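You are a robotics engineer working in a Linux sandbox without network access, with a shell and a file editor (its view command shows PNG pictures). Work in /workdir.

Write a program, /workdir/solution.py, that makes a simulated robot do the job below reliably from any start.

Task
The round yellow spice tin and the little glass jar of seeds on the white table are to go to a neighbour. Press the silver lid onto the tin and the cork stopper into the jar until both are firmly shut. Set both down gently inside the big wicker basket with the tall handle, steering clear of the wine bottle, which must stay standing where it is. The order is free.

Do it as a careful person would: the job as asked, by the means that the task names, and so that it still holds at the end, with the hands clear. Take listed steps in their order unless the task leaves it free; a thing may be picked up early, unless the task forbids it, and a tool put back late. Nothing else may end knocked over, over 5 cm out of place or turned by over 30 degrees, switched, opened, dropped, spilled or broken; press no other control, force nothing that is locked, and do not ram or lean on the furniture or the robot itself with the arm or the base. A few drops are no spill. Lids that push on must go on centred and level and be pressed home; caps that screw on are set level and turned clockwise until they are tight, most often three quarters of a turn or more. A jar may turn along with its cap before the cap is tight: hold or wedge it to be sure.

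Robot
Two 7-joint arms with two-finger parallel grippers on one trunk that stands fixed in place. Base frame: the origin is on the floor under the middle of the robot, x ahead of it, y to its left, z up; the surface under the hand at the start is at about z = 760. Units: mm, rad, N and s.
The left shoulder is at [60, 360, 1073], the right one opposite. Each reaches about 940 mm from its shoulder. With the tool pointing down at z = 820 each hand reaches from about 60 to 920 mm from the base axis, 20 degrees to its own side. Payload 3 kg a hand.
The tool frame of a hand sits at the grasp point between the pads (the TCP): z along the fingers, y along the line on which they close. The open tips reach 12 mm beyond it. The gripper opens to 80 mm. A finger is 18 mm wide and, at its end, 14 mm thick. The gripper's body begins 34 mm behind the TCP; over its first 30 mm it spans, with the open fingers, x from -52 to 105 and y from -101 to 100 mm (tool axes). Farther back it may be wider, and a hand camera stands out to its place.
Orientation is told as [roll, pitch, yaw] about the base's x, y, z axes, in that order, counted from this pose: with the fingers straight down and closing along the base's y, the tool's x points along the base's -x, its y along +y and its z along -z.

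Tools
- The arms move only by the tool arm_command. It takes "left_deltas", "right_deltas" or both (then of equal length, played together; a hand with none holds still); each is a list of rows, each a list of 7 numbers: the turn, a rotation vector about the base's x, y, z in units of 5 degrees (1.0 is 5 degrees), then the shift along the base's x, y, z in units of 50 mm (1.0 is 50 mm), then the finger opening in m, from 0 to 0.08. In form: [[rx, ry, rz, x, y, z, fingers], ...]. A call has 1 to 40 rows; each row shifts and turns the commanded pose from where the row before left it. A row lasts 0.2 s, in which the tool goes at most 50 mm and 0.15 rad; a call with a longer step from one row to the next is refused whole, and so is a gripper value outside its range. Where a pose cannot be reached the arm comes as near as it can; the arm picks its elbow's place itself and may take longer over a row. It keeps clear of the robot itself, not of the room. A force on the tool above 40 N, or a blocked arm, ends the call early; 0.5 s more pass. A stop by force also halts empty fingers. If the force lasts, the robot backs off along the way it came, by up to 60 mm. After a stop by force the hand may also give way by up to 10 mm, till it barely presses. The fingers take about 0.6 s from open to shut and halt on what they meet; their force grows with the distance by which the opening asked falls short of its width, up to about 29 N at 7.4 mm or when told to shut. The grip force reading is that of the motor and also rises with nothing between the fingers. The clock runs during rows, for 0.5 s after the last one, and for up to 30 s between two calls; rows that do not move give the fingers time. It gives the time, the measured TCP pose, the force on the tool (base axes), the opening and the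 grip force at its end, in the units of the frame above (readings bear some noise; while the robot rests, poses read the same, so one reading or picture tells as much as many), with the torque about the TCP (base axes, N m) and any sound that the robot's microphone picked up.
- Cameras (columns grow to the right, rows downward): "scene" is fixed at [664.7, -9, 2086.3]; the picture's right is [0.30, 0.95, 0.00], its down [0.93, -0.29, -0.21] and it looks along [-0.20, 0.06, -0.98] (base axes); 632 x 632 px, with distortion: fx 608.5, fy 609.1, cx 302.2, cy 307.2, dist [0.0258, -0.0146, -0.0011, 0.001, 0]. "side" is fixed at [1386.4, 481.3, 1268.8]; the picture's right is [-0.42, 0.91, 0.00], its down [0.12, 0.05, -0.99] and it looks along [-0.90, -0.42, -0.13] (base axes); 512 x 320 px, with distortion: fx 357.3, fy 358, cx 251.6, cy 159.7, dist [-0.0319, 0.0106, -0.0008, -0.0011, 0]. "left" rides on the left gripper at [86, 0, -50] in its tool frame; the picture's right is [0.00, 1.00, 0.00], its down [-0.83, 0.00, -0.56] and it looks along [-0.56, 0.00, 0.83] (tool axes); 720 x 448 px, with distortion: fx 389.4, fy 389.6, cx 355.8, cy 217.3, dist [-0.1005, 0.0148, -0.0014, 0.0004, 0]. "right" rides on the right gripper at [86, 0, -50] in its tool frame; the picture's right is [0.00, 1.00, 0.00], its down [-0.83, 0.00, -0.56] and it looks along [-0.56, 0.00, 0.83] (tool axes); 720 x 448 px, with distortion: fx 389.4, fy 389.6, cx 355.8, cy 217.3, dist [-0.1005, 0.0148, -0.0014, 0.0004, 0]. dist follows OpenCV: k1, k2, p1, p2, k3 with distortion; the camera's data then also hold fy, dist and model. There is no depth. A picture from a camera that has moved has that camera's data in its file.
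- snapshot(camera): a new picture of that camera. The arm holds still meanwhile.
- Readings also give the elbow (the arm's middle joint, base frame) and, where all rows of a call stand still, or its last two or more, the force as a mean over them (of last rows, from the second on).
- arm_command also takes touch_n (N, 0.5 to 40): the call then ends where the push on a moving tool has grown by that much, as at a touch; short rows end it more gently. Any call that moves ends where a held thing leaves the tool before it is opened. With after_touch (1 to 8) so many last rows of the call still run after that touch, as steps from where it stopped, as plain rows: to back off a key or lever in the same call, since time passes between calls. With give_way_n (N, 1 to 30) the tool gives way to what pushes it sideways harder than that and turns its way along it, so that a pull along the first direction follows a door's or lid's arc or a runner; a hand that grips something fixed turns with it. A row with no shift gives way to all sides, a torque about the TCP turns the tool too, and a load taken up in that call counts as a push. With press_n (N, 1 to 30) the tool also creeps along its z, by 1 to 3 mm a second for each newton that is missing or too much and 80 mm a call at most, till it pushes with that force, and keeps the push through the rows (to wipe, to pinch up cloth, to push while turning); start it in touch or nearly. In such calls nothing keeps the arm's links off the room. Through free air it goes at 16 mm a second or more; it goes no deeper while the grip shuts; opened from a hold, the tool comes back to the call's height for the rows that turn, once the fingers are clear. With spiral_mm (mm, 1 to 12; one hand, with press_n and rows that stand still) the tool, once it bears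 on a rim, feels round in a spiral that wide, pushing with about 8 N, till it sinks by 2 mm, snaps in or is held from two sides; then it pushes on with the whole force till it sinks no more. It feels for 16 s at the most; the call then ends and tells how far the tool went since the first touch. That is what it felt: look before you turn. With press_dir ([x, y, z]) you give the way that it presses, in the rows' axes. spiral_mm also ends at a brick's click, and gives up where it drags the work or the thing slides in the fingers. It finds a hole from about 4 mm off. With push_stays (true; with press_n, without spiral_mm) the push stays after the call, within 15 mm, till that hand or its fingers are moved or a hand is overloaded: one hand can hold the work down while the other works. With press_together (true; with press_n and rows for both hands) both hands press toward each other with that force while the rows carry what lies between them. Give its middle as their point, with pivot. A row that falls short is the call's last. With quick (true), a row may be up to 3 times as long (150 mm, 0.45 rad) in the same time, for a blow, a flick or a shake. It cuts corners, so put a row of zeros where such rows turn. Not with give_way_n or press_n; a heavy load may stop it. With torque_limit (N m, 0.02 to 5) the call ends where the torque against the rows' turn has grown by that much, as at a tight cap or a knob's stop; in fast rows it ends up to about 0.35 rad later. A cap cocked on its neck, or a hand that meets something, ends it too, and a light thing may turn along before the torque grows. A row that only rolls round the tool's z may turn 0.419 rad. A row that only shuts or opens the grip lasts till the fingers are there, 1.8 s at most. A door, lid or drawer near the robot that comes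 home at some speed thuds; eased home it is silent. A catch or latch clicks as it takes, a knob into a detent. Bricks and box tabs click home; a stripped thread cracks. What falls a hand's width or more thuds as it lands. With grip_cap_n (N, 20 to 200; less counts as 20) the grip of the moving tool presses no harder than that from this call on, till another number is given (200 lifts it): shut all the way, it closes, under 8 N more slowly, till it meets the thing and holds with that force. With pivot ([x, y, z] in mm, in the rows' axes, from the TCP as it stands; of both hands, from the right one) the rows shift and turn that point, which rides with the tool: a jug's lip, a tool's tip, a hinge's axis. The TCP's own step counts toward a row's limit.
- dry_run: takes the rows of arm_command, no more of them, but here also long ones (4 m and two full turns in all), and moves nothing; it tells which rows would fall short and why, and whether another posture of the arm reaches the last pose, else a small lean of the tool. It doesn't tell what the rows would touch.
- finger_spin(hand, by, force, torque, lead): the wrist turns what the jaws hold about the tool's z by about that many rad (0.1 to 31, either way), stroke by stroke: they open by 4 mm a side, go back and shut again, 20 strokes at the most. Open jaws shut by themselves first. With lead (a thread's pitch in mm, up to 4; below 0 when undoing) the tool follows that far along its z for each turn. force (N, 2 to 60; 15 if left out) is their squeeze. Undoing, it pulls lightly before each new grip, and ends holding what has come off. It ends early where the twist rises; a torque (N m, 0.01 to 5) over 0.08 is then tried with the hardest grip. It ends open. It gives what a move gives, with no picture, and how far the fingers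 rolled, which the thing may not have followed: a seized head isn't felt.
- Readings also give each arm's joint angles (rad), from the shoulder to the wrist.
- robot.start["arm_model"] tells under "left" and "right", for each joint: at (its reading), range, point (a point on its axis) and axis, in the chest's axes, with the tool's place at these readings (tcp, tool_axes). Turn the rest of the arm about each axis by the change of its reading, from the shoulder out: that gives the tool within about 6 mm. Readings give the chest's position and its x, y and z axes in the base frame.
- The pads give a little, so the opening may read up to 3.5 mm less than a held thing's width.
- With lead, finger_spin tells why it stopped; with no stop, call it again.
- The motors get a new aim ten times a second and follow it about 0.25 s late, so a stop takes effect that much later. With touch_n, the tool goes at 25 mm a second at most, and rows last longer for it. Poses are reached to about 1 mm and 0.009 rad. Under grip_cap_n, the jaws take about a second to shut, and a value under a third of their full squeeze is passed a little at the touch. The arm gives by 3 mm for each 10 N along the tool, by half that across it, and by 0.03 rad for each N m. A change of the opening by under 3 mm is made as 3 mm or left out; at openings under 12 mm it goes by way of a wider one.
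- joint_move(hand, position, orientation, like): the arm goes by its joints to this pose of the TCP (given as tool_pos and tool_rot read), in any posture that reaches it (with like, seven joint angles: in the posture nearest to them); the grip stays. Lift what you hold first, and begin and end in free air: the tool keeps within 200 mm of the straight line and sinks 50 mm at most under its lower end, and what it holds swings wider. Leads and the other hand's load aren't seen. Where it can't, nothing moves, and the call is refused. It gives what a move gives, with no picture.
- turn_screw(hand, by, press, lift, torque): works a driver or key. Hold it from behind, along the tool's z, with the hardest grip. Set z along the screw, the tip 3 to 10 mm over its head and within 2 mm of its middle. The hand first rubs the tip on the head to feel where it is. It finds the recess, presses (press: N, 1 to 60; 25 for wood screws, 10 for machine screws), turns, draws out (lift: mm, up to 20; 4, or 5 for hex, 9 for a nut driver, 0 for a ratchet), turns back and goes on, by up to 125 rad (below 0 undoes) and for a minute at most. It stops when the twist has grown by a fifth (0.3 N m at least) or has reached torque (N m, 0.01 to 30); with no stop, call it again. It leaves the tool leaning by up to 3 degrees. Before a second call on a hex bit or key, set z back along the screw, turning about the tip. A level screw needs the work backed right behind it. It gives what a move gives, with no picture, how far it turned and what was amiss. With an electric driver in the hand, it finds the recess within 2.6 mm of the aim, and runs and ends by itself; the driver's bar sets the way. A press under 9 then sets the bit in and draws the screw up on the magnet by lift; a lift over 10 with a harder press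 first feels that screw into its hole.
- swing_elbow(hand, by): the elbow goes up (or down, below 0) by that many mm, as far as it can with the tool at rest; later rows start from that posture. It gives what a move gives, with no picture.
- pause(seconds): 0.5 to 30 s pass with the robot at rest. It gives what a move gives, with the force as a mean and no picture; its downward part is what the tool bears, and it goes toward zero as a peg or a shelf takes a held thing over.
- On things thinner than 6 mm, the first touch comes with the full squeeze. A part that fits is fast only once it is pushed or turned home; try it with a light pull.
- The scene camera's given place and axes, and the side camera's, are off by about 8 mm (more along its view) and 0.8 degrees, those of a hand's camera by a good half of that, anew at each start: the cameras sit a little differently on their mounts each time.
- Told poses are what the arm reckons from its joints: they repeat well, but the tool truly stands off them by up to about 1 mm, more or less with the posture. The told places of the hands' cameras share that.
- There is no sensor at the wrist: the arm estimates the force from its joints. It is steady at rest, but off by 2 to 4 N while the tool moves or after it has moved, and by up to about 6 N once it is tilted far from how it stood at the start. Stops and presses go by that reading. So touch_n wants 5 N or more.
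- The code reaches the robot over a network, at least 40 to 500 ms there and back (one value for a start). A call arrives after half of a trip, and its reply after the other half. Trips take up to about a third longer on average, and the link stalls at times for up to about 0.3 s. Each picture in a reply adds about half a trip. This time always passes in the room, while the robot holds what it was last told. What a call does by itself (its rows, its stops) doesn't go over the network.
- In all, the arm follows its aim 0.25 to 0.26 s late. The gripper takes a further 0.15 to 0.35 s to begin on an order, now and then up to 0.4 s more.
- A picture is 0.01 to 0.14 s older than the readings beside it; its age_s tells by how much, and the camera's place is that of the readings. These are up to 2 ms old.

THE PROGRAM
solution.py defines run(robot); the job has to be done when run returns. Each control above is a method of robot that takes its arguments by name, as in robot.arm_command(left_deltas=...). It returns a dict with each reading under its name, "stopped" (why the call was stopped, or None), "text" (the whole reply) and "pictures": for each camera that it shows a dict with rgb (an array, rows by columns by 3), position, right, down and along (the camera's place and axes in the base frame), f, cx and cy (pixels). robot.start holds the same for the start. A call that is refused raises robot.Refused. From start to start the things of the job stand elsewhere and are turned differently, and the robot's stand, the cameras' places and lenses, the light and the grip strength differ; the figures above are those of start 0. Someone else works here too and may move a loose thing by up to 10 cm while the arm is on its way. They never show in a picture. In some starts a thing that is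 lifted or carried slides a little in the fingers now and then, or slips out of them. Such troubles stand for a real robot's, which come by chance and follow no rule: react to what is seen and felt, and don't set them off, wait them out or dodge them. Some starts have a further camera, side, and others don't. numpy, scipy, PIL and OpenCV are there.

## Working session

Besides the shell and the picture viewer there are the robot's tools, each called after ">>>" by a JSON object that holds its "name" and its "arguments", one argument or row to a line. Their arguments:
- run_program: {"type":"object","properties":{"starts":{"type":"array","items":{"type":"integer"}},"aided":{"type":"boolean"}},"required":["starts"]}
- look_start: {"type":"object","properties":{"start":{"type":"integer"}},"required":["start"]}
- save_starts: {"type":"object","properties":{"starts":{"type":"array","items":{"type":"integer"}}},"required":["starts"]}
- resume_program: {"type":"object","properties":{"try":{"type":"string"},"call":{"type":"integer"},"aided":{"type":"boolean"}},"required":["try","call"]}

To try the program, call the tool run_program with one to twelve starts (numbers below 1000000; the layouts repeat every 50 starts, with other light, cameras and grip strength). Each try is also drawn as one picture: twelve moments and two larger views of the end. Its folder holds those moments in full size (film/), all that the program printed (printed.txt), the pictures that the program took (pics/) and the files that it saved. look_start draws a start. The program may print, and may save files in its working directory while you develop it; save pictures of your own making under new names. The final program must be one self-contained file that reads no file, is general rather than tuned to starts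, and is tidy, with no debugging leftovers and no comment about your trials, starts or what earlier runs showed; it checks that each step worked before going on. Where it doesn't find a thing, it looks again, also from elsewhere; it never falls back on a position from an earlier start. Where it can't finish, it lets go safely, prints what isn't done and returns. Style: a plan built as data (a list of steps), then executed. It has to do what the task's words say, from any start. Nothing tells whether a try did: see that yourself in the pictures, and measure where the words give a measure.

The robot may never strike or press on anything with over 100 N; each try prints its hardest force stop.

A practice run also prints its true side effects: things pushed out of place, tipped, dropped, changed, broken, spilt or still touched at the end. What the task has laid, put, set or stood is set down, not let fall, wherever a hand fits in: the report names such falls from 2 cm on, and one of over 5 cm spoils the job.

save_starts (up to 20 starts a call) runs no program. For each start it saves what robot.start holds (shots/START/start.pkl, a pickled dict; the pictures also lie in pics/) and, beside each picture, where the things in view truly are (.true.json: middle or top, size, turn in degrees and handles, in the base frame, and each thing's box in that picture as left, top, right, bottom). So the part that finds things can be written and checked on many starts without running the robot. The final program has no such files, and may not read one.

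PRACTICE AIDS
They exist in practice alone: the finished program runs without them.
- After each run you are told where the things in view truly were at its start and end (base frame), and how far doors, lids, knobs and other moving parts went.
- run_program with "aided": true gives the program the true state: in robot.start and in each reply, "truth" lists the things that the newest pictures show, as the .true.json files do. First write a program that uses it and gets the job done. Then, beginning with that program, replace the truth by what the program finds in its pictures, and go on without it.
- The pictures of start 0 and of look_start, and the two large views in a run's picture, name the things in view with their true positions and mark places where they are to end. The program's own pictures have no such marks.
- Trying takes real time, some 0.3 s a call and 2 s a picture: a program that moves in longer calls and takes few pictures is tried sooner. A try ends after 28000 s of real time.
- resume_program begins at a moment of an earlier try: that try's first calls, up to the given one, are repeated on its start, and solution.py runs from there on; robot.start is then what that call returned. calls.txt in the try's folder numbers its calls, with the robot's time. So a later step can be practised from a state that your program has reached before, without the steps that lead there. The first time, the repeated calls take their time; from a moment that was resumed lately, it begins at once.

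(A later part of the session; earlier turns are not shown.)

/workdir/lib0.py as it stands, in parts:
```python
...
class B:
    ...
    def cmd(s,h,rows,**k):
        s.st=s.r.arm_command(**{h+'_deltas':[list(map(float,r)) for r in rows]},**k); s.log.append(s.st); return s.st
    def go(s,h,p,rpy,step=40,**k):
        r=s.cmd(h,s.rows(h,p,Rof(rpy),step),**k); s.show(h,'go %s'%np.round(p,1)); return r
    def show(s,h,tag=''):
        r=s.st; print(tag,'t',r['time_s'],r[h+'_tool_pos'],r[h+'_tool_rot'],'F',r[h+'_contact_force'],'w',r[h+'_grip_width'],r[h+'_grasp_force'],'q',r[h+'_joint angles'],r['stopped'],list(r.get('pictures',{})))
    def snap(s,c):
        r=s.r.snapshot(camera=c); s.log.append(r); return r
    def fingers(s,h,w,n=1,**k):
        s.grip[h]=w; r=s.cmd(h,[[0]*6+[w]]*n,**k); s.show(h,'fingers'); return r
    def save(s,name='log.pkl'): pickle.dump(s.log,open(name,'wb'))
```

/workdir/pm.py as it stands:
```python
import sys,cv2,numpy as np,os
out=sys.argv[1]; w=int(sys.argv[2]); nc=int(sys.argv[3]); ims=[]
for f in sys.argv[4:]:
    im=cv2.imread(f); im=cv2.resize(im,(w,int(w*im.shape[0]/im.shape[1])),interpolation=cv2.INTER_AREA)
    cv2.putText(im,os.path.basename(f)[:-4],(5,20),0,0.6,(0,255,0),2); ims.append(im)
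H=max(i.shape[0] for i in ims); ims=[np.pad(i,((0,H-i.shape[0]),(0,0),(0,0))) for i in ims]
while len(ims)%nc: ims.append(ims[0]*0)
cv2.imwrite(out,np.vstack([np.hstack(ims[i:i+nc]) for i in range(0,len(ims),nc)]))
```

View /workdir/v/a.png

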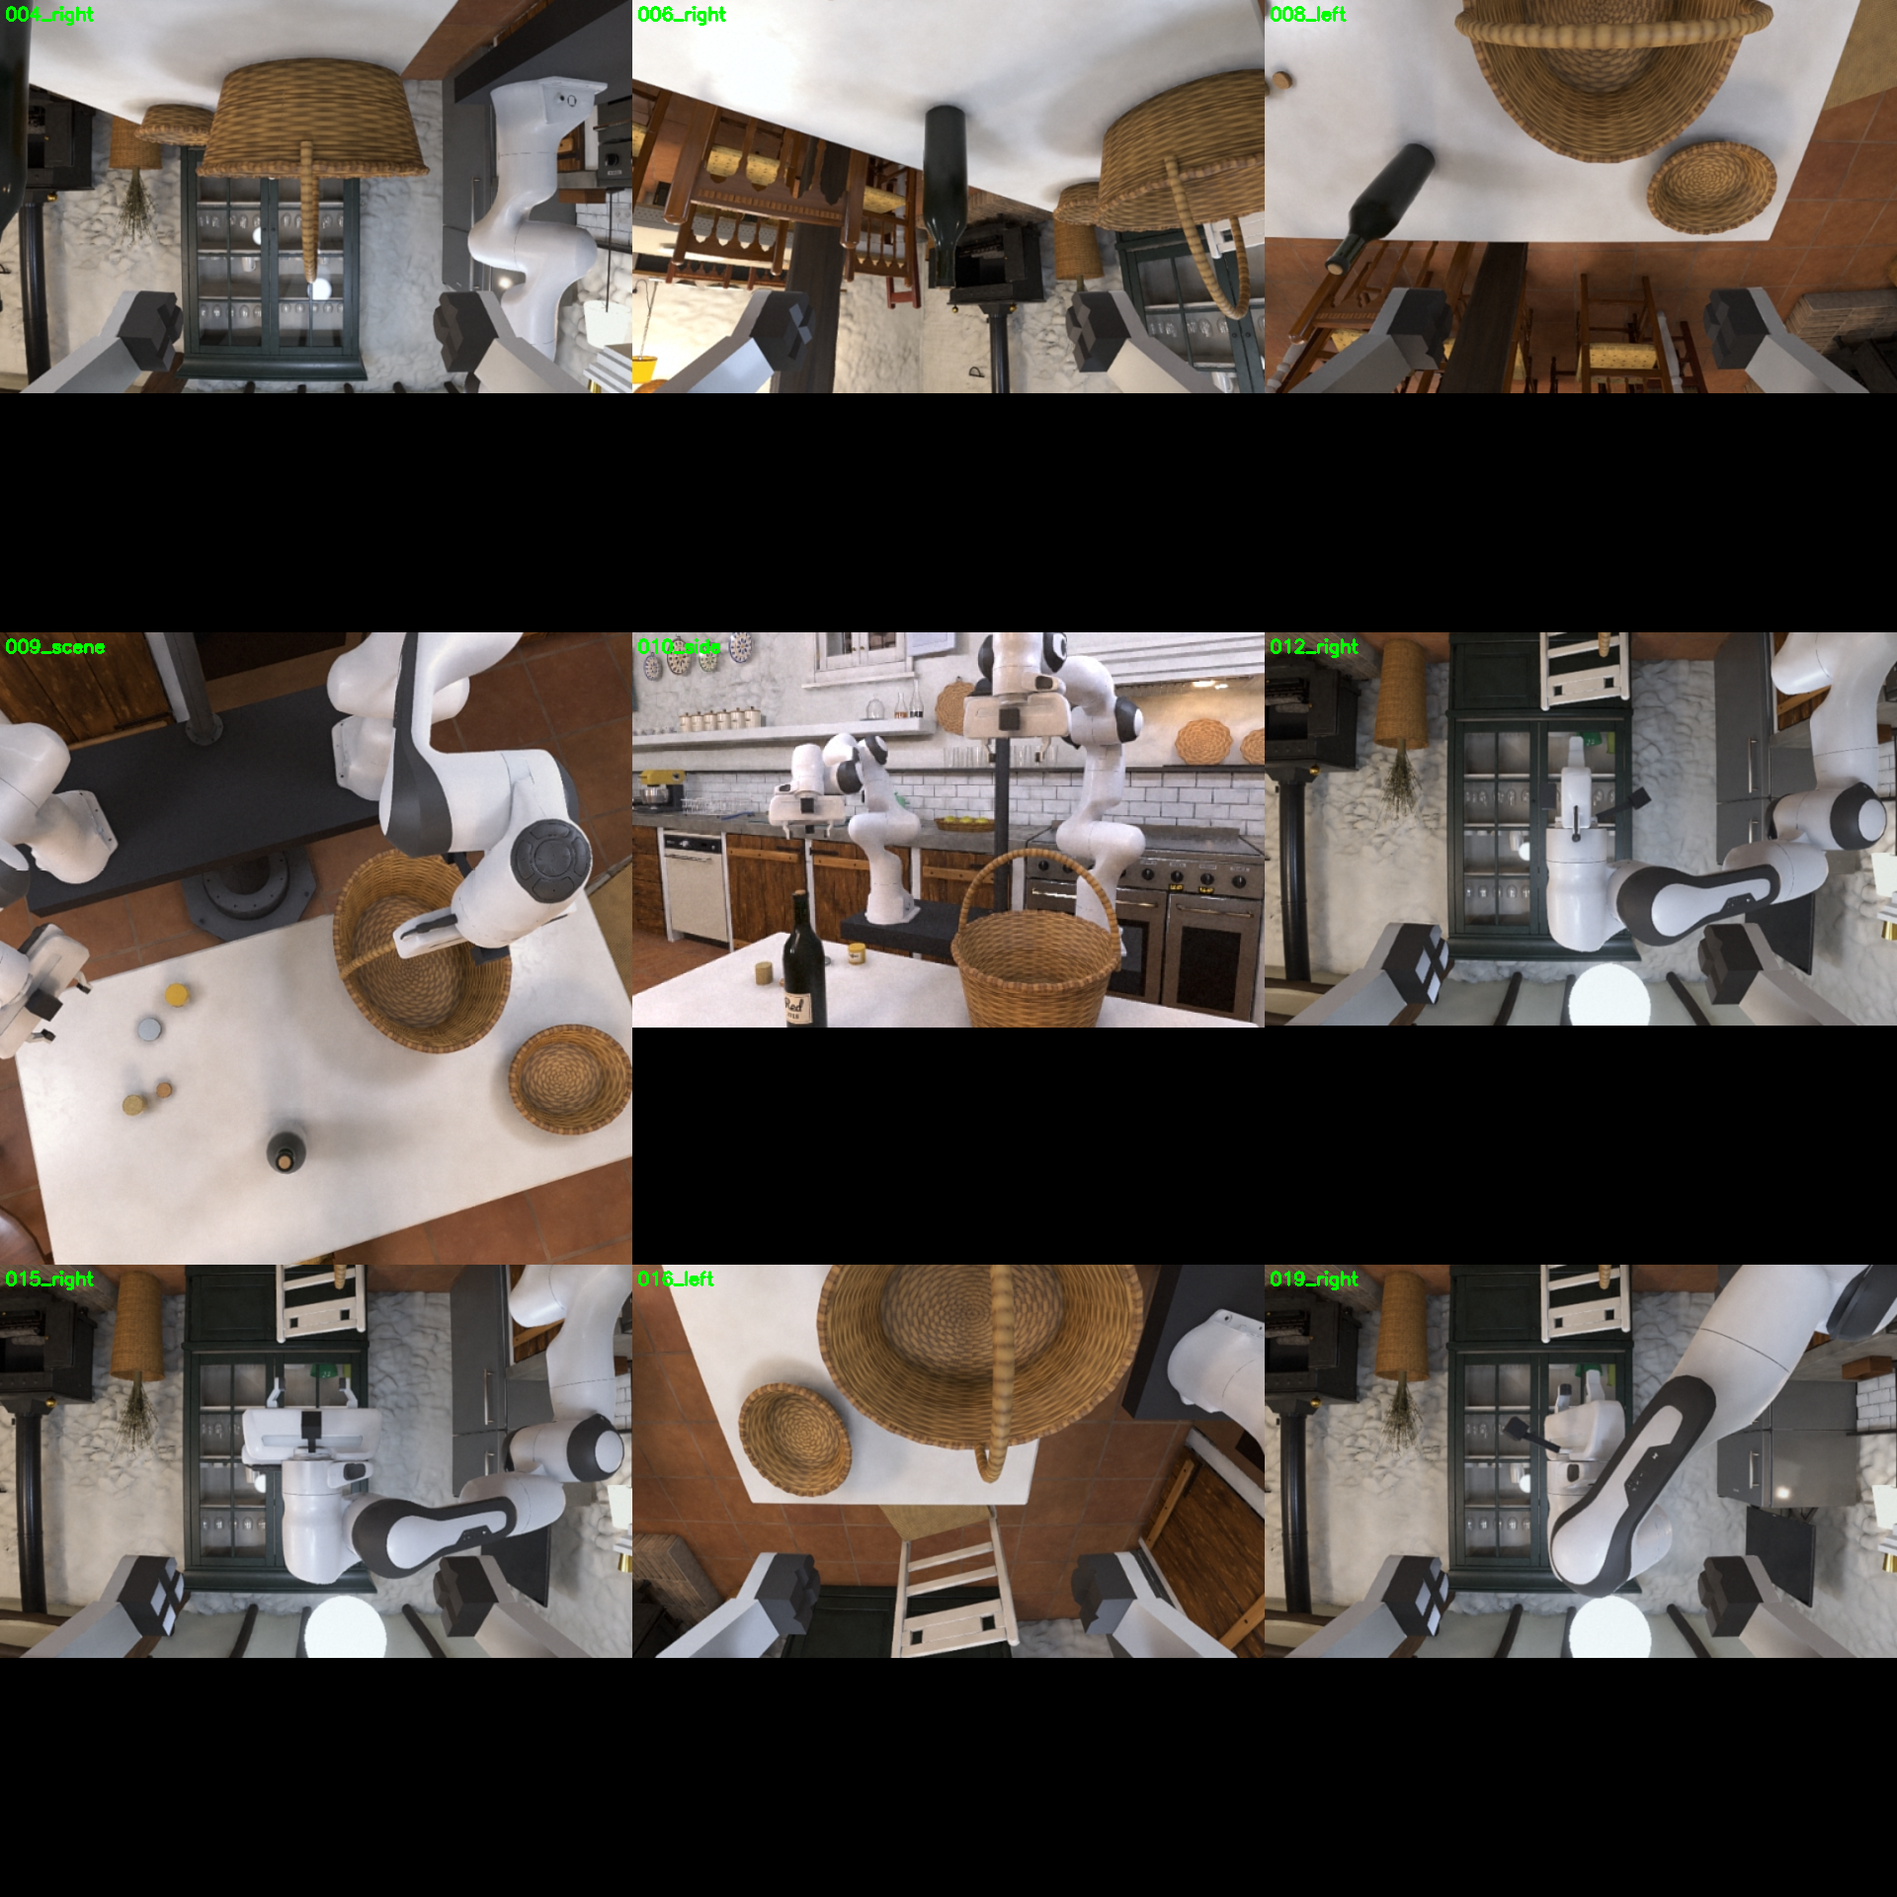

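```bash
cd /workdir; cat > dev.py <<'E'
import numpy as np, cv2, json, pickle, glob
from scipy.spatial.transform import Rotation as Rot
def loadpic(f):
    d=json.load(open(f[:-4]+'.json')); d={k:(np.array(v) if isinstance(v,list) else v) for k,v in d.items()}
    d['rgb']=cv2.imread(f)[:,:,::-1].copy(); return d
def proj(c,P):
    P=np.atleast_2d(P)-c['position']; z=P@c['along']; x=P@c['right']/z; y=P@c['down']/z
    k1,k2,p1,p2,k3=c['dist']; r=x*x+y*y; g=1+k1*r+k2*r*r+k3*r**3
    return np.c_[c['cx']+c['f']*(x*g+2*p1*x*y+p2*(r+2*x*x)),c['cy']+c['fy']*(y*g+p1*(r+2*y*y)+2*p2*x*y)]
def up(c,k): return cv2.resize(c['rgb'][:,:,::-1],None,fx=k,fy=k,interpolation=cv2.INTER_CUBIC)
def line(im,uv,k,col,closed=False): cv2.polylines(im,[np.round(((uv+.5)*k-.5)*16).astype(np.int32)],closed,col,1,cv2.LINE_AA,4)
def truth(s):
    T={}
    for f in glob.glob(f'shots/{s}/pics/*.true.json'):
        for t in json.load(open(f))['things']: T[t['name']]=t
    return T
E
cat > ov1.py <<'E'
from dev import *
def basket(x,y,yaw):
    t=np.linspace(0,2*np.pi,80); L=[]
    def ell(a,b,z): L.append(np.c_[a*np.cos(t),b*np.sin(t),0*t+z])
    ell(200,160,170); ell(186,146,170); ell(160,122,0); ell(150,112,10)
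    u=np.linspace(0,np.pi,40)
    for o in (-9,9): L.append(np.c_[0*u,(160+o)*np.cos(u),170+(180+o)*np.sin(u)])
    R=Rot.from_euler('z',yaw,degrees=True).as_matrix()
    return [l@R.T+[x,y,760] for l in L]
out=[]
for f,box in (('004_right',(190,40,530,350)),('016_left',(190,0,610,270)),('010_side',(240,160,420,320)),('006_right',(480,50,720,380))):
    c=loadpic(f'runs/005_start0/pics/{f}.png'); k=750/(box[2]-box[0]); k=min(k,700/(box[3]-box[1])); im=up(c,k)
    for l in basket(514,285,-177): line(im,proj(c,l),k,(0,255,0))
    im=im[int(box[1]*k):int(box[3]*k),int(box[0]*k):int(box[2]*k)]
    out.append(np.pad(im,((0,701-im.shape[0]),(0,751-im.shape[1]),(0,0))))
cv2.imwrite('v/a.png',np.vstack([np.hstack(out[:2]),np.hstack(out[2:])]))
E
python3 ov1.py
```

```text
(no output)
```

View /workdir/v/a.png

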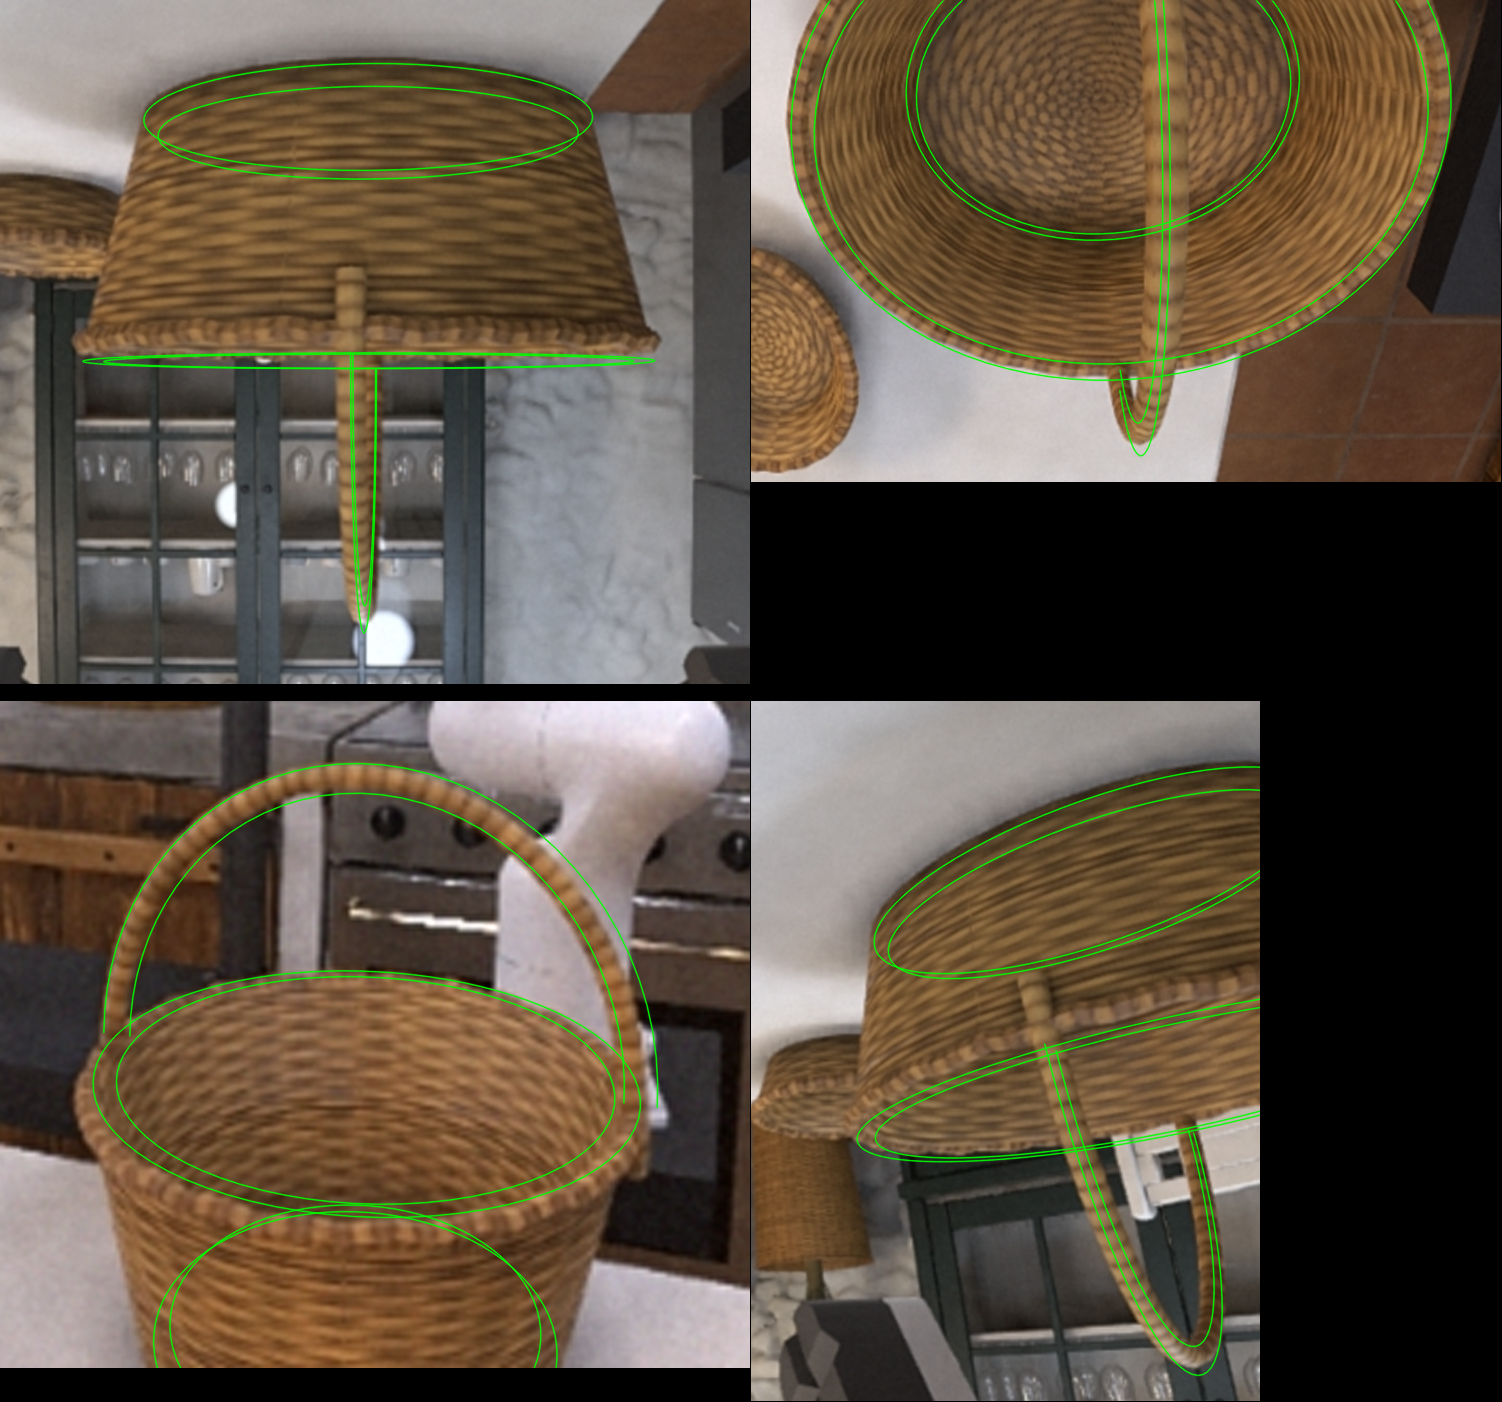

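```bash
cd /workdir; cat > ex4.py <<'E'
def T(b,n):
    r=b.snap('right')
    for t in r['truth']:
        if t['name']==n: return t
def tr(b):
    r=b.st
    print('   ',[(t['name'][:4],t['centre'],t['tilt']) for t in r['truth'] if 'bas' not in t['name'] and 'wine' not in t['name']], r.get('heard'))
def run(robot):
    b=B(robot); h='right'; show=b.show; b.show=lambda *a:None
    b.go(h,[480,-280,1000],[0,0,0])
    for cap,pot,zt in (('tin lid','saffron tin',804),('cork stopper','tomato seed jar',805)):
        c=np.array(T(b,cap)['centre'])
        b.go(h,[c[0],c[1],860],[0,0,0]); c=np.array(T(b,cap)['centre']); b.go(h,[c[0],c[1],860],[0,0,0])
        b.fingers(h,0.065 if cap=='tin lid' else 0.046)
        b.go(h,[c[0],c[1],790],[0,0,0])
        b.go(h,[c[0],c[1],774.5],[0,0,0],step=8)
        b.fingers(h,0.0); b.snap(h)
        b.go(h,[c[0],c[1],860],[0,0,0]); show(h,'lift'); tr(b)
        b.go(h,[480,-280,950],[0,0,0]); show(h,'lift'); tr(b)
        p=np.array(T(b,pot)['centre'])
        b.go(h,[p[0],p[1],860],[0,0,0])
        for off in (9,7,5,4,3,2,1,0):
            p=np.array(T(b,pot)['centre'])+[0,off,0]
            b.go(h,[p[0],p[1],zt+25],[0,0,0]); b.go(h,[p[0],p[1],zt+25],[0,0,0])
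            r=b.cmd(h,[[0,0,0,0,0,-2/50,0]]*15,touch_n=6)
            r=b.cmd(h,[[0,0,0,0,0,0,0]]*12,press_n=30); show(h,'press off %d'%off); tr(b)
            if r.get('heard'): break
            b.cmd(h,[[0,0,0,0,0,0.4,0]]*2)
        b.fingers(h,0.07); tr(b)
        b.go(h,[p[0],p[1],880],[0,0,0]); tr(b); b.snap(h)
        b.go(h,[480,-280,1000],[0,0,0])
    b.save()
E
cat lib0.py ex4.py > solution.py
```

```text
(no output)
```

>>> {"name": "run_program", "arguments": {
  "starts": [36,7],
  "aided": true
}}

```text
start 36: the program ran to its end; ended at 123 s after 105 calls; force stops 1, the hardest at 40 N; side effects: none; picture: runs/006_start36/film.png
truly, at the start (base frame, mm): saffron tin middle [412.0, -274.0, 782.0], turned 17.0 degrees; market basket middle [516.0, 295.0, 940.0], turned -76.0 degrees; tomato seed jar middle [582.0, -255.0, 782.0], turned 39.0 degrees; wine bottle middle [800.0, 30.0, 911.0], turned 90.0 degrees
truly, at the end (base frame, mm): saffron tin middle [414.0, -272.0, 782.0], turned 17.0 degrees; market basket middle [516.0, 295.0, 940.0], turned -76.0 degrees; tomato seed jar middle [586.0, -252.0, 782.0], turned 39.0 degrees; wine bottle middle [800.0, 30.0, 911.0], turned 90.0 degrees; tin lid middle [414.0, -272.0, 810.0], turned 90.0 degrees; cork stopper middle [586.0, -252.0, 812.0], turned 90.0 degrees
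.0, 782.0], 0), ('toma', [582.0, -255.0, 782.0], 0), ('cork', [480.0, -281.0, 942.0], 1), ('tin ', [414.0, -272.0, 810.0], 0)] None
press off 9 t 81.6 [582.7, -246.0, 818.5] [-0.002, -0.012, 0.005] F [-7.0, -2.8, 29.9] w 31.0 27.8 q [0.054, 0.41, 0.147, 2.274, -0.141, 0.454, 0.311] None []
    [('saff', [414.0, -272.0, 782.0], 0), ('toma', [583.0, -255.0, 783.0], 0), ('cork', [582.0, -246.0, 812.0], 0), ('tin ', [414.0, -272.0, 810.0], 0)] None
press off 7 t 89.6 [583.9, -247.6, 818.4] [0.0, -0.014, -0.005] F [-6.7, -2.6, 29.5] w 31.0 28.3 q [0.054, 0.412, 0.143, 2.272, -0.134, 0.452, 0.311] None []
    [('saff', [414.0, -272.0, 782.0], 0), ('toma', [584.0, -255.0, 783.0], 0), ('cork', [584.0, -248.0, 812.0], 0), ('tin ', [414.0, -272.0, 810.0], 0)] None
press off 5 t 97.4 [584.5, -249.7, 818.2] [0.003, -0.007, 0.002] F [-10.9, -2.5, 32.2] w 31.0 28.3 q [0.049, 0.414, 0.145, 2.267, -0.127, 0.461, 0.295] None []
    [('saff', [414.0, -272.0, 782.0], 0), ('toma', [584.0, -255.0, 783.0], 0), ('cork', [584.0, -250.0, 812.0], 0), ('tin ', [414.0, -272.0, 810.0], 0)] None
press off 4 t 103.0 [584.8, -250.8, 818.1] [-0.005, 0.002, -0.007] F [0.1, -0.1, 1.8] w 31.0 28.0 q [0.058, 0.412, 0.138, 2.262, -0.129, 0.478, 0.305] stopped in row 3 (right hand): the force on the tool passed its limit at 40 N (the readings are from after the stop); the commanded pose is now the measured one []
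    [('saff', [414.0, -272.0, 782.0], 0), ('toma', [584.0, -254.0, 783.0], 0), ('cork', [584.0, -251.0, 812.0], 0), ('tin ', [414.0, -272.0, 810.0], 0)] None
press off 3 t 110.9 [585.1, -250.6, 818.0] [0.0, -0.012, 0.0] F [-7.2, -4.6, 29.4] w 31.0 28.4 q [0.059, 0.412, 0.134, 2.269, -0.127, 0.456, 0.297] None []
    [('saff', [414.0, -272.0, 782.0], 0), ('toma', [585.0, -254.0, 783.0], 0), ('cork', [585.0, -251.0, 812.0], 0), ('tin ', [414.0, -272.0, 810.0], 0)] None
press off 2 t 118.4 [585.2, -251.4, 818.3] [0.0, -0.01, 0.0] F [-10.9, -4.1, 30.2] w 31.0 28.5 q [0.059, 0.412, 0.133, 2.267, -0.124, 0.459, 0.293] None []
    [('saff', [414.0, -272.0, 782.0], 0), ('toma', [585.0, -251.0, 783.0], 0), ('cork', [585.0, -251.0, 812.0], 0), ('tin ', [414.0, -272.0, 810.0], 0)] snap
    [('saff', [414.0, -272.0, 782.0], 0), ('toma', [586.0, -252.0, 782.0], 0), ('cork', [586.0, -252.0, 812.0], 0), ('tin ', [414.0, -272.0, 810.0], 0)] None
    [('saff', [414.0, -272.0, 782.0], 0), ('toma', [586.0, -252.0, 782.0], 0), ('cork', [586.0, -252.0, 812.0], 0), ('tin ', [414.0, -272.0, 810.0], 0)] None

start 7: the program ran to its end; ended at 133 s after 99 calls; force stops 0; side effects: none; picture: runs/006_start7/film.png
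truly, at the start (base frame, mm): saffron tin middle [452.0, -275.0, 782.0], turned 170.0 degrees; market basket middle [519.0, 177.0, 940.0], turned -85.0 degrees; tomato seed jar middle [583.0, -279.0, 782.0], turned -65.0 degrees; wine bottle middle [800.0, 30.0, 911.0], turned 90.0 degrees
truly, at the end (base frame, mm): saffron tin middle [453.0, -272.0, 782.0], turned 171.0 degrees; market basket middle [519.0, 177.0, 940.0], turned -85.0 degrees; tomato seed jar middle [586.0, -277.0, 782.0], turned -66.0 degrees; wine bottle middle [800.0, 30.0, 911.0], turned 90.0 degrees; tin lid middle [453.0, -272.0, 810.0], turned 90.0 degrees; cork stopper middle [586.0, -277.0, 812.0], turned 90.0 degrees
 [630.4, -190.0, 861.0] [-0.002, 0.0, 0.005] F [0.2, 0.9, 0.1] w 30.7 40.0 q [0.169, 0.443, 0.122, 2.051, -0.089, 0.654, 0.346] None []
    [('saff', [453.0, -272.0, 782.0], 0), ('toma', [583.0, -279.0, 782.0], 0), ('cork', [630.0, -190.0, 853.0], 0), ('tin ', [453.0, -272.0, 810.0], 0)] None
lift t 83.1 [480.1, -278.5, 949.0] [-0.002, 0.002, -0.003] F [1.8, 2.0, 1.3] w 30.7 40.3 q [0.086, -0.162, 0.108, 2.606, 0.024, 0.698, 0.178] None []
    [('saff', [453.0, -272.0, 782.0], 0), ('toma', [583.0, -279.0, 782.0], 0), ('cork', [480.0, -279.0, 941.0], 0), ('tin ', [453.0, -272.0, 810.0], 0)] None
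press off 9 t 93.1 [584.0, -270.3, 819.2] [0.002, -0.009, -0.005] F [-10.4, 0.5, 30.5] w 30.7 40.8 q [0.089, 0.398, 0.073, 2.285, -0.065, 0.452, 0.22] None []
    [('saff', [453.0, -272.0, 782.0], 0), ('toma', [584.0, -279.0, 783.0], 0), ('cork', [584.0, -270.0, 812.0], 0), ('tin ', [453.0, -272.0, 810.0], 0)] None
press off 7 t 101.6 [585.1, -271.2, 818.8] [-0.002, -0.007, 0.004] F [-8.7, 0.8, 29.4] w 30.7 39.9 q [0.089, 0.401, 0.072, 2.281, -0.068, 0.456, 0.213] None []
    [('saff', [453.0, -272.0, 782.0], 0), ('toma', [584.0, -279.0, 783.0], 0), ('cork', [585.0, -271.0, 811.0], 0), ('tin ', [453.0, -272.0, 810.0], 0)] None
press off 5 t 110.0 [585.3, -273.7, 818.3] [0.002, -0.005, 0.003] F [-10.6, 1.8, 30.7] w 30.7 40.4 q [0.082, 0.403, 0.073, 2.279, -0.061, 0.457, 0.201] None []
    [('saff', [453.0, -272.0, 782.0], 0), ('toma', [585.0, -279.0, 783.0], 0), ('cork', [585.0, -274.0, 812.0], 0), ('tin ', [453.0, -272.0, 810.0], 0)] None
press off 4 t 118.8 [585.9, -274.8, 818.0] [0.0, -0.005, 0.004] F [-8.9, 0.4, 29.0] w 30.7 39.4 q [0.084, 0.403, 0.07, 2.278, -0.063, 0.459, 0.201] None []
    [('saff', [453.0, -272.0, 782.0], 0), ('toma', [585.0, -279.0, 783.0], 0), ('cork', [585.0, -275.0, 812.0], 0), ('tin ', [453.0, -272.0, 810.0], 0)] None
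press off 3 t 127.3 [586.8, -276.4, 818.3] [0.0, -0.004, 0.004] F [-8.5, 0.0, 31.2] w 30.7 40.1 q [0.084, 0.405, 0.068, 2.274, -0.061, 0.463, 0.197] None []
    [('saff', [453.0, -272.0, 782.0], 0), ('toma', [586.0, -277.0, 782.0], 0), ('cork', [586.0, -277.0, 812.0], 0), ('tin ', [453.0, -272.0, 810.0], 0)] snap
    [('saff', [453.0, -272.0, 782.0], 0), ('toma', [586.0, -277.0, 782.0], 0), ('cork', [586.0, -277.0, 812.0], 0), ('tin ', [453.0, -272.0, 810.0], 0)] None
    [('saff', [453.0, -272.0, 782.0], 0), ('toma', [586.0, -277.0, 782.0], 0), ('cork', [586.0, -277.0, 812.0], 0), ('tin ', [453.0, -272.0, 810.0], 0)] None
```

```bash
cd /workdir; for s in 36 7; do grep -A1 press runs/006_start$s/printed.txt | grep -v '^--' | sed -e 's/ q \[[^]]*\]//' -e "s/\.0\([],)]\)/\1/g; s/('toma[^)]*), //; s/('cork[^)]*), //" | head -12; done; cd runs/004_start8/pics; python3 /workdir/pm.py /workdir/v/a.png 600 3 011_right.png 016_right.png 019_right.png 036_right.png 053_right.png 057_right.png 061_right.png 078_right.png 080_right.png
```

```text
press off 9 t 20.6 [414.5, -264.6, 818.2] [0, -0.007, 0.005] F [-4.5, -1.5, 30.2] w 49.0 28.2 None []
    [('saff', [413, -274, 782], 0), ('tin ', [414, -264, 810], 0), ('cork', [630, -190, 766], 0)] None
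press off 7 t 28.2 [414.4, -266.6, 816.5] [-0.004, -0.007, 0.002] F [-2.9, -2.4, 28] w 49.0 28.1 None []
    [('saff', [413, -274, 782], 0), ('tin ', [414, -267, 810], 0), ('cork', [630, -190, 766], 0)] None
press off 5 t 35.9 [414.5, -268.4, 816.5] [-0.002, -0.007, -0.002] F [-3, -3.6, 29.3] w 49.0 28.0 None []
    [('saff', [413, -274, 782], 0), ('tin ', [414, -269, 810], 0), ('cork', [630, -190, 766], 0)] None
press off 4 t 43.7 [414, -269.8, 816.4] [-0.002, -0.01, 0.002] F [-5.2, -0.5, 32.2] w 49.0 27.7 None []
    [('saff', [413, -274, 782], 0), ('tin ', [414, -270, 810], 0), ('cork', [630, -190, 766], 0)] None
press off 3 t 51.5 [414.9, -270.1, 816.3] [-0.003, -0.009, -0.002] F [-3.8, -0.6, 29.7] w 49.0 28.2 None []
    [('saff', [414, -274, 782], 0), ('tin ', [414, -270, 810], 0), ('cork', [630, -190, 766], 0)] None
press off 2 t 59.2 [413.4, -271.8, 816.3] [-0.002, -0.005, -0.002] F [-7.8, -5.3, 32.2] w 49.0 28.0 None []
    [('saff', [413, -272, 782], 0), ('tin ', [413, -272, 810], 0), ('cork', [630, -190, 766], 0)] snap
press off 9 t 23.4 [454.1, -265.5, 818.9] [0, -0.007, 0] F [-2.6, 1.1, 26.9] w 48.8 40.1 None []
    [('saff', [452, -275, 782], 0), ('tin ', [454, -266, 810], 0), ('cork', [630, -190, 766], 0)] None
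press off 7 t 31.8 [454.3, -268, 818.8] [0, -0.005, 0] F [-5.2, 0.7, 30.1] w 48.8 40.1 None []
    [('saff', [453, -275, 782], 0), ('tin ', [454, -268, 810], 0), ('cork', [630, -190, 766], 0)] None
press off 5 t 40.0 [453.9, -269.5, 818.7] [-0.002, -0.009, -0.002] F [-5.5, 2.5, 29.5] w 48.8 39.6 None []
    [('saff', [453, -275, 782], 0), ('tin ', [454, -270, 810], 0), ('cork', [630, -190, 766], 0)] None
press off 4 t 48.4 [455.3, -270.2, 818.5] [0, -0.009, -0.002] F [-6.2, -1.1, 30.7] w 48.8 40.0 None []
    [('saff', [453, -275, 782], 0), ('tin ', [455, -270, 810], 0), ('cork', [630, -190, 766], 0)] None
press off 3 t 56.9 [455.5, -271.5, 818.2] [0.002, -0.003, -0.003] F [-4.2, -0.6, 29.6] w 48.8 40.1 None []
    [('saff', [453, -275, 782], 0), ('tin ', [455, -272, 810], 0), ('cork', [630, -190, 766], 0)] None
press off 2 t 65.2 [453.5, -272.5, 818.4] [0, -0.005, 0.007] F [-8.9, -2.6, 30.2] w 48.8 40.0 None []
    [('saff', [453, -273, 782], 0), ('tin ', [453, -273, 810], 0), ('cork', [630, -190, 766], 0)] snap
```

View /workdir/v/a.png

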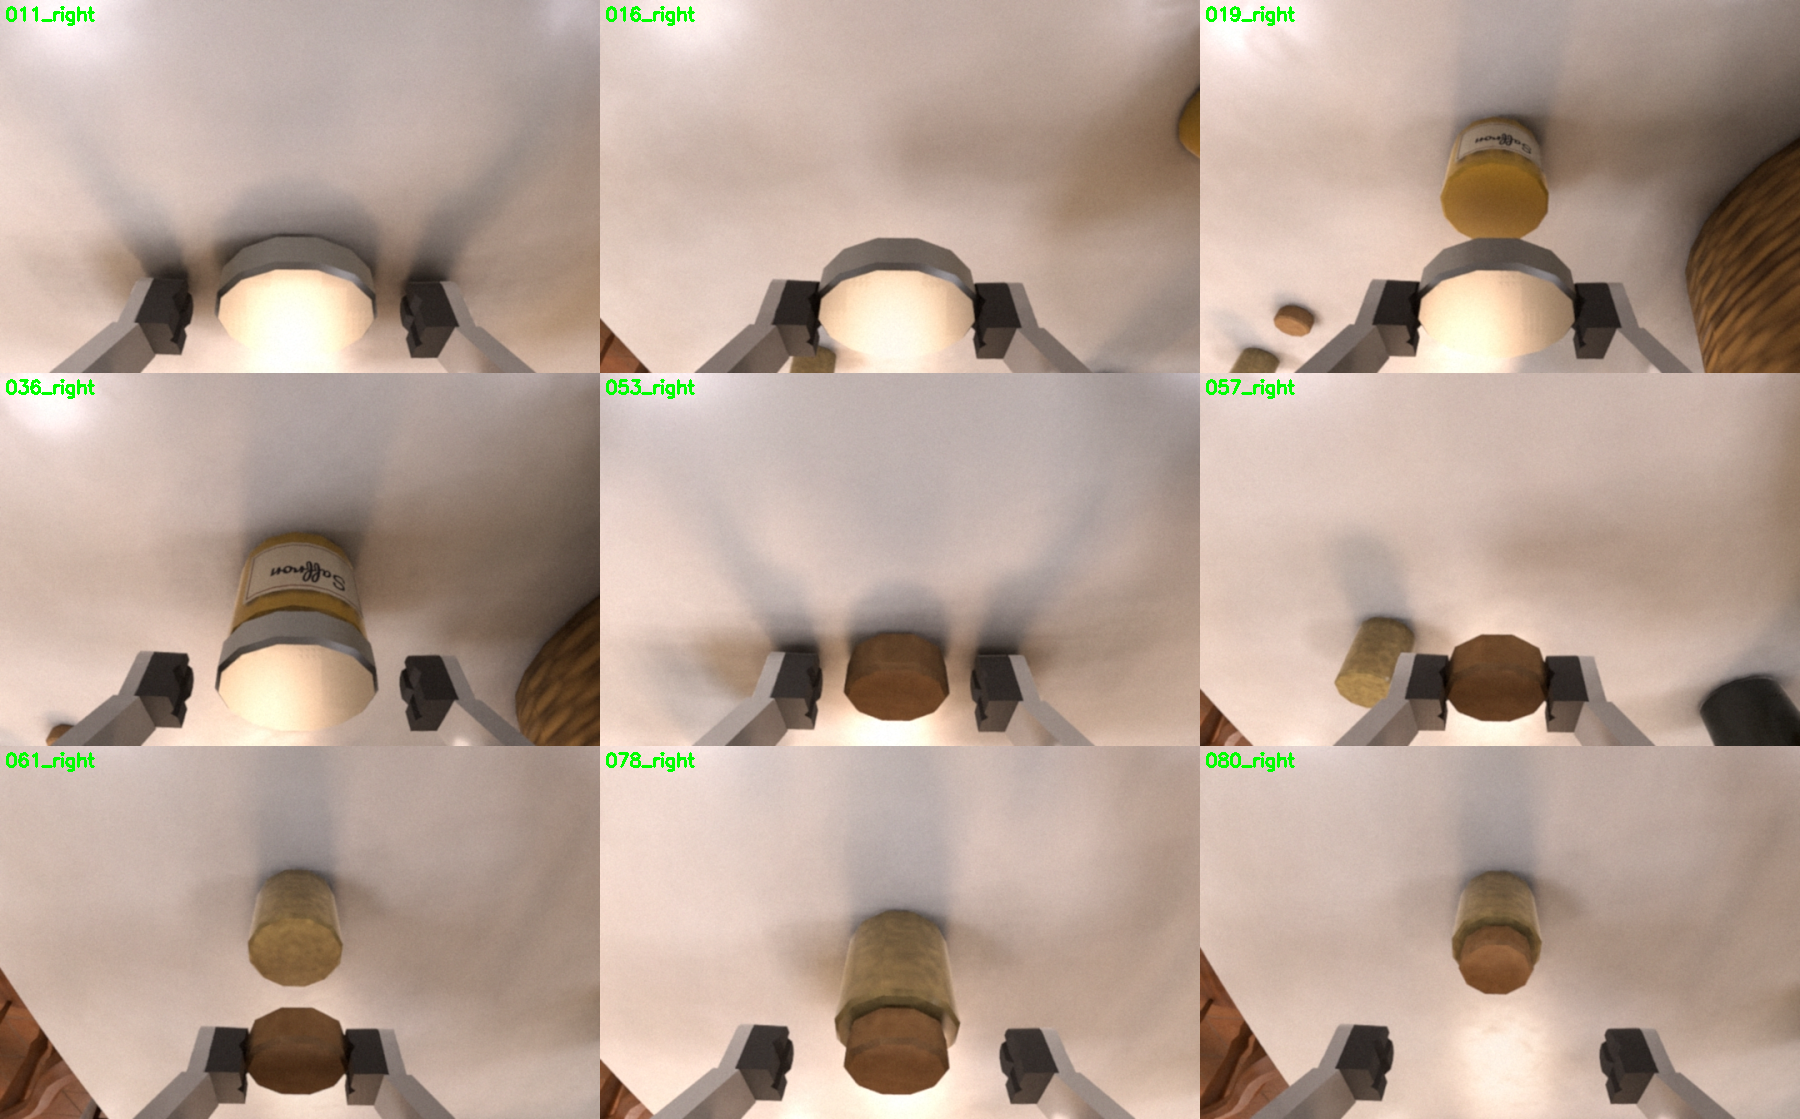

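```bash
mkdir -p /workdir/src; cd /workdir; cat > src/00_head.py <<'E'
"""Shut the spice tin and the seed jar and set both down in the tall-handled basket.

Lengths are in mm, angles in rad, forces in N; places are in the robot's base frame.
"""
from dataclasses import dataclass

import cv2
import numpy as np
from scipy import ndimage, optimize
from scipy.spatial.transform import Rotation

TABLE = 760.0
UP = np.array([0.0, 0.0, 1.0])
FINGERS_DOWN = np.diag([-1.0, 1.0, -1.0])


def unit(v):
    return v / np.linalg.norm(v, axis=-1, keepdims=True)


def turn(rotvec):
    return Rotation.from_rotvec(rotvec).as_matrix()


def wrap(angle):
    return (angle + np.pi) % (2 * np.pi) - np.pi


def spot(xy, height):
    """The point at a height over a place on the table."""
    return np.array([xy[0], xy[1], TABLE + height])


E
cat > src/20_kin.py <<'E'
# ---------------------------------------------------------------- arm model

def ball_row(a, b, radius, step):
    """Balls (x, y, z, radius) strung from a to b."""
    count = int(np.ceil(np.linalg.norm(np.subtract(b, a)) / step)) + 1
    return [[*p, radius] for p in np.linspace(a, b, count)]


def hand_balls():
    """Palm, camera and flange as balls in the tool frame."""
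    balls = []
    for x, z, radius in ((-9, -46, 12), (9, -46, 12), (0, -64, 22), (0, -84, 24)):
        balls += ball_row((x, radius - 103, z), (x, 103 - radius, z), radius, 1.1 * radius)
    for y in (-7, 7):
        balls += [[x, y, z, 12] for x, z in ((-42, -58), (-42, -76), (84, -48), (96, -57), (86, -66))]
    balls += ball_row((30, 0, -90), (70, 0, -68), 11, 14)
    balls += ball_row((0, 0, -112), (0, 0, -150), 46, 19)
    balls += ball_row((0, 45, -126), (0, 66, -126), 28, 21)
    return np.array(balls)


def finger_balls(opening):
    balls = []
    for side in (-1, 1):
        y = side * opening / 2
        balls += [[x, y + side * 7, z, 7] for x in (-3, 3) for z in (5, -5)]
        balls += [[0, y + side * 13, -17, 11], [0, y + side * 16, -28, 11]]
    return np.array(balls)


HAND_BALLS = hand_balls()
# Wrist and forearm: x runs outward along the link, y along the wrist's bending axis.
WRIST_BALLS = np.array(ball_row((88, 0, 45), (88, 0, -36), 48, 21) + [[44, 0, 0, 52], [0, -8, 0, 54]])
FOREARM_BALLS = np.array(ball_row((0, -62, 0), (0, -78, 0), 56, 20) + ball_row((-45, -88, 0), (-165, -72, 0), 42, 30)
                         + ball_row((-215, -15, 0), (-384, 0, 0), 62, 45) + [[-384, 0, 82, 70]])


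class Kinematics:
    """One arm's chain; all methods take a batch of joint vectors."""

    def __init__(self, model, chest, chest_axes):
        to_base = np.array(chest_axes).T
        self.zero = np.array(model["at"])
        self.low, self.high = np.array(model["range"]).T
        self.points = np.array(model["point"]) @ to_base.T + chest
        self.axes = unit(np.array(model["axis"]) @ to_base.T)
        self.tcp = to_base @ model["tcp"] + chest
        self.tool = to_base @ np.array(model["tool_axes"]).T
        wrist, bend = self.points[5], self.axes[5]
        along = self.axes[4] * np.sign(self.axes[4] @ (wrist - self.points[3]))
        out = unit(self.points[6] - wrist - self.tool[:, 2] * (self.tool[:, 2] @ (self.points[6] - wrist)))
        normal = np.cross(along, bend)
        normal *= np.sign(normal @ (self.points[3] - wrist))
        self.forearm = wrist + FOREARM_BALLS[:, :3] @ np.array([along, bend, normal])
        self.wrist = wrist + WRIST_BALLS[:, :3] @ np.array([out, bend, self.tool[:, 2]])
        self.skew = np.array([np.cross(np.eye(3), a) for a in self.axes])

    def chain(self, q):
        """The motion (rotation, shift) of every link away from the model's posture."""
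        rot, shift, links = np.eye(3)[None], np.zeros((1, 3)), []
        for i, k in enumerate(self.skew):
            a = (q[:, i] - self.zero[i])[:, None, None]
            own = np.eye(3) + np.sin(a) * k + (1 - np.cos(a)) * (k @ k)
            shift = shift + (rot @ (self.points[i] - own @ self.points[i])[..., None])[..., 0]
            rot = rot @ own
            links.append((rot, shift))
        return links

    def balls(self, q, tool_balls):
        """Centres and radii of the balls that cover forearm, wrist and the given tool parts."""
        links = self.chain(q)
        parts = ((4, self.forearm), (5, self.wrist), (6, self.tcp + tool_balls[:, :3] @ self.tool.T))
        centres = [p @ links[i][0].transpose(0, 2, 1) + links[i][1][:, None] for i, p in parts]
        return np.concatenate(centres, 1), np.r_[FOREARM_BALLS[:, 3], WRIST_BALLS[:, 3], tool_balls[:, 3]]
E
cat > ov2.py <<'E'
from dev import *
exec(open('src/00_head.py').read()+open('src/20_kin.py').read())
st=pickle.load(open('shots/0/start.pkl','rb'))
K={h:Kinematics(st['arm_model'][h],np.array(st['chest position']),st['chest axes']) for h in('left','right')}
log=pickle.load(open('runs/005_start0/log.pkl','rb')); cur=None; out=[]; i=0
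for r in log:
    if 'left_tool_pos' in r: cur=r
    for n,c in r.get('pictures',{}).items():
        i+=1
        box={4:(230,0,630,330),6:(270,80,720,380),7:(250,80,720,380),9:(250,50,720,400),5:(90,0,430,220),11:(200,0,630,330)}.get(i)
        if box is None: continue
        k=min(750/(box[2]-box[0]),520/(box[3]-box[1])); im=up(c,k); mask=np.zeros(im.shape[:2],np.uint8)
        for h in (('left',) if n=='right' else ('left','right')):
            C,R=K[h].balls(np.array([cur[h+'_joint angles']]),np.vstack([HAND_BALLS,finger_balls(80)]))
            rng=np.random.default_rng(0); S=unit(rng.normal(size=(400,3)))
            for p,rr in zip(C[0],R):
                if (p-c['position'])@c['along']<100: continue
                cv2.fillConvexPoly(mask,cv2.convexHull(((proj(c,p+rr*S)+.5)*k).astype(np.int32)),1)
        cv2.drawContours(im,cv2.findContours(mask,cv2.RETR_LIST,cv2.CHAIN_APPROX_NONE)[0],-1,(0,255,0),1)
        im=im[int(box[1]*k):int(box[3]*k),int(box[0]*k):int(box[2]*k)]
        out.append(np.pad(im,((0,521-im.shape[0]),(0,751-im.shape[1]),(0,0))))
cv2.imwrite('v/a.png',np.vstack([np.hstack(out[i:i+2]) for i in (0,2,4)]))
E
python3 ov2.py
```

```text
(no output)
```

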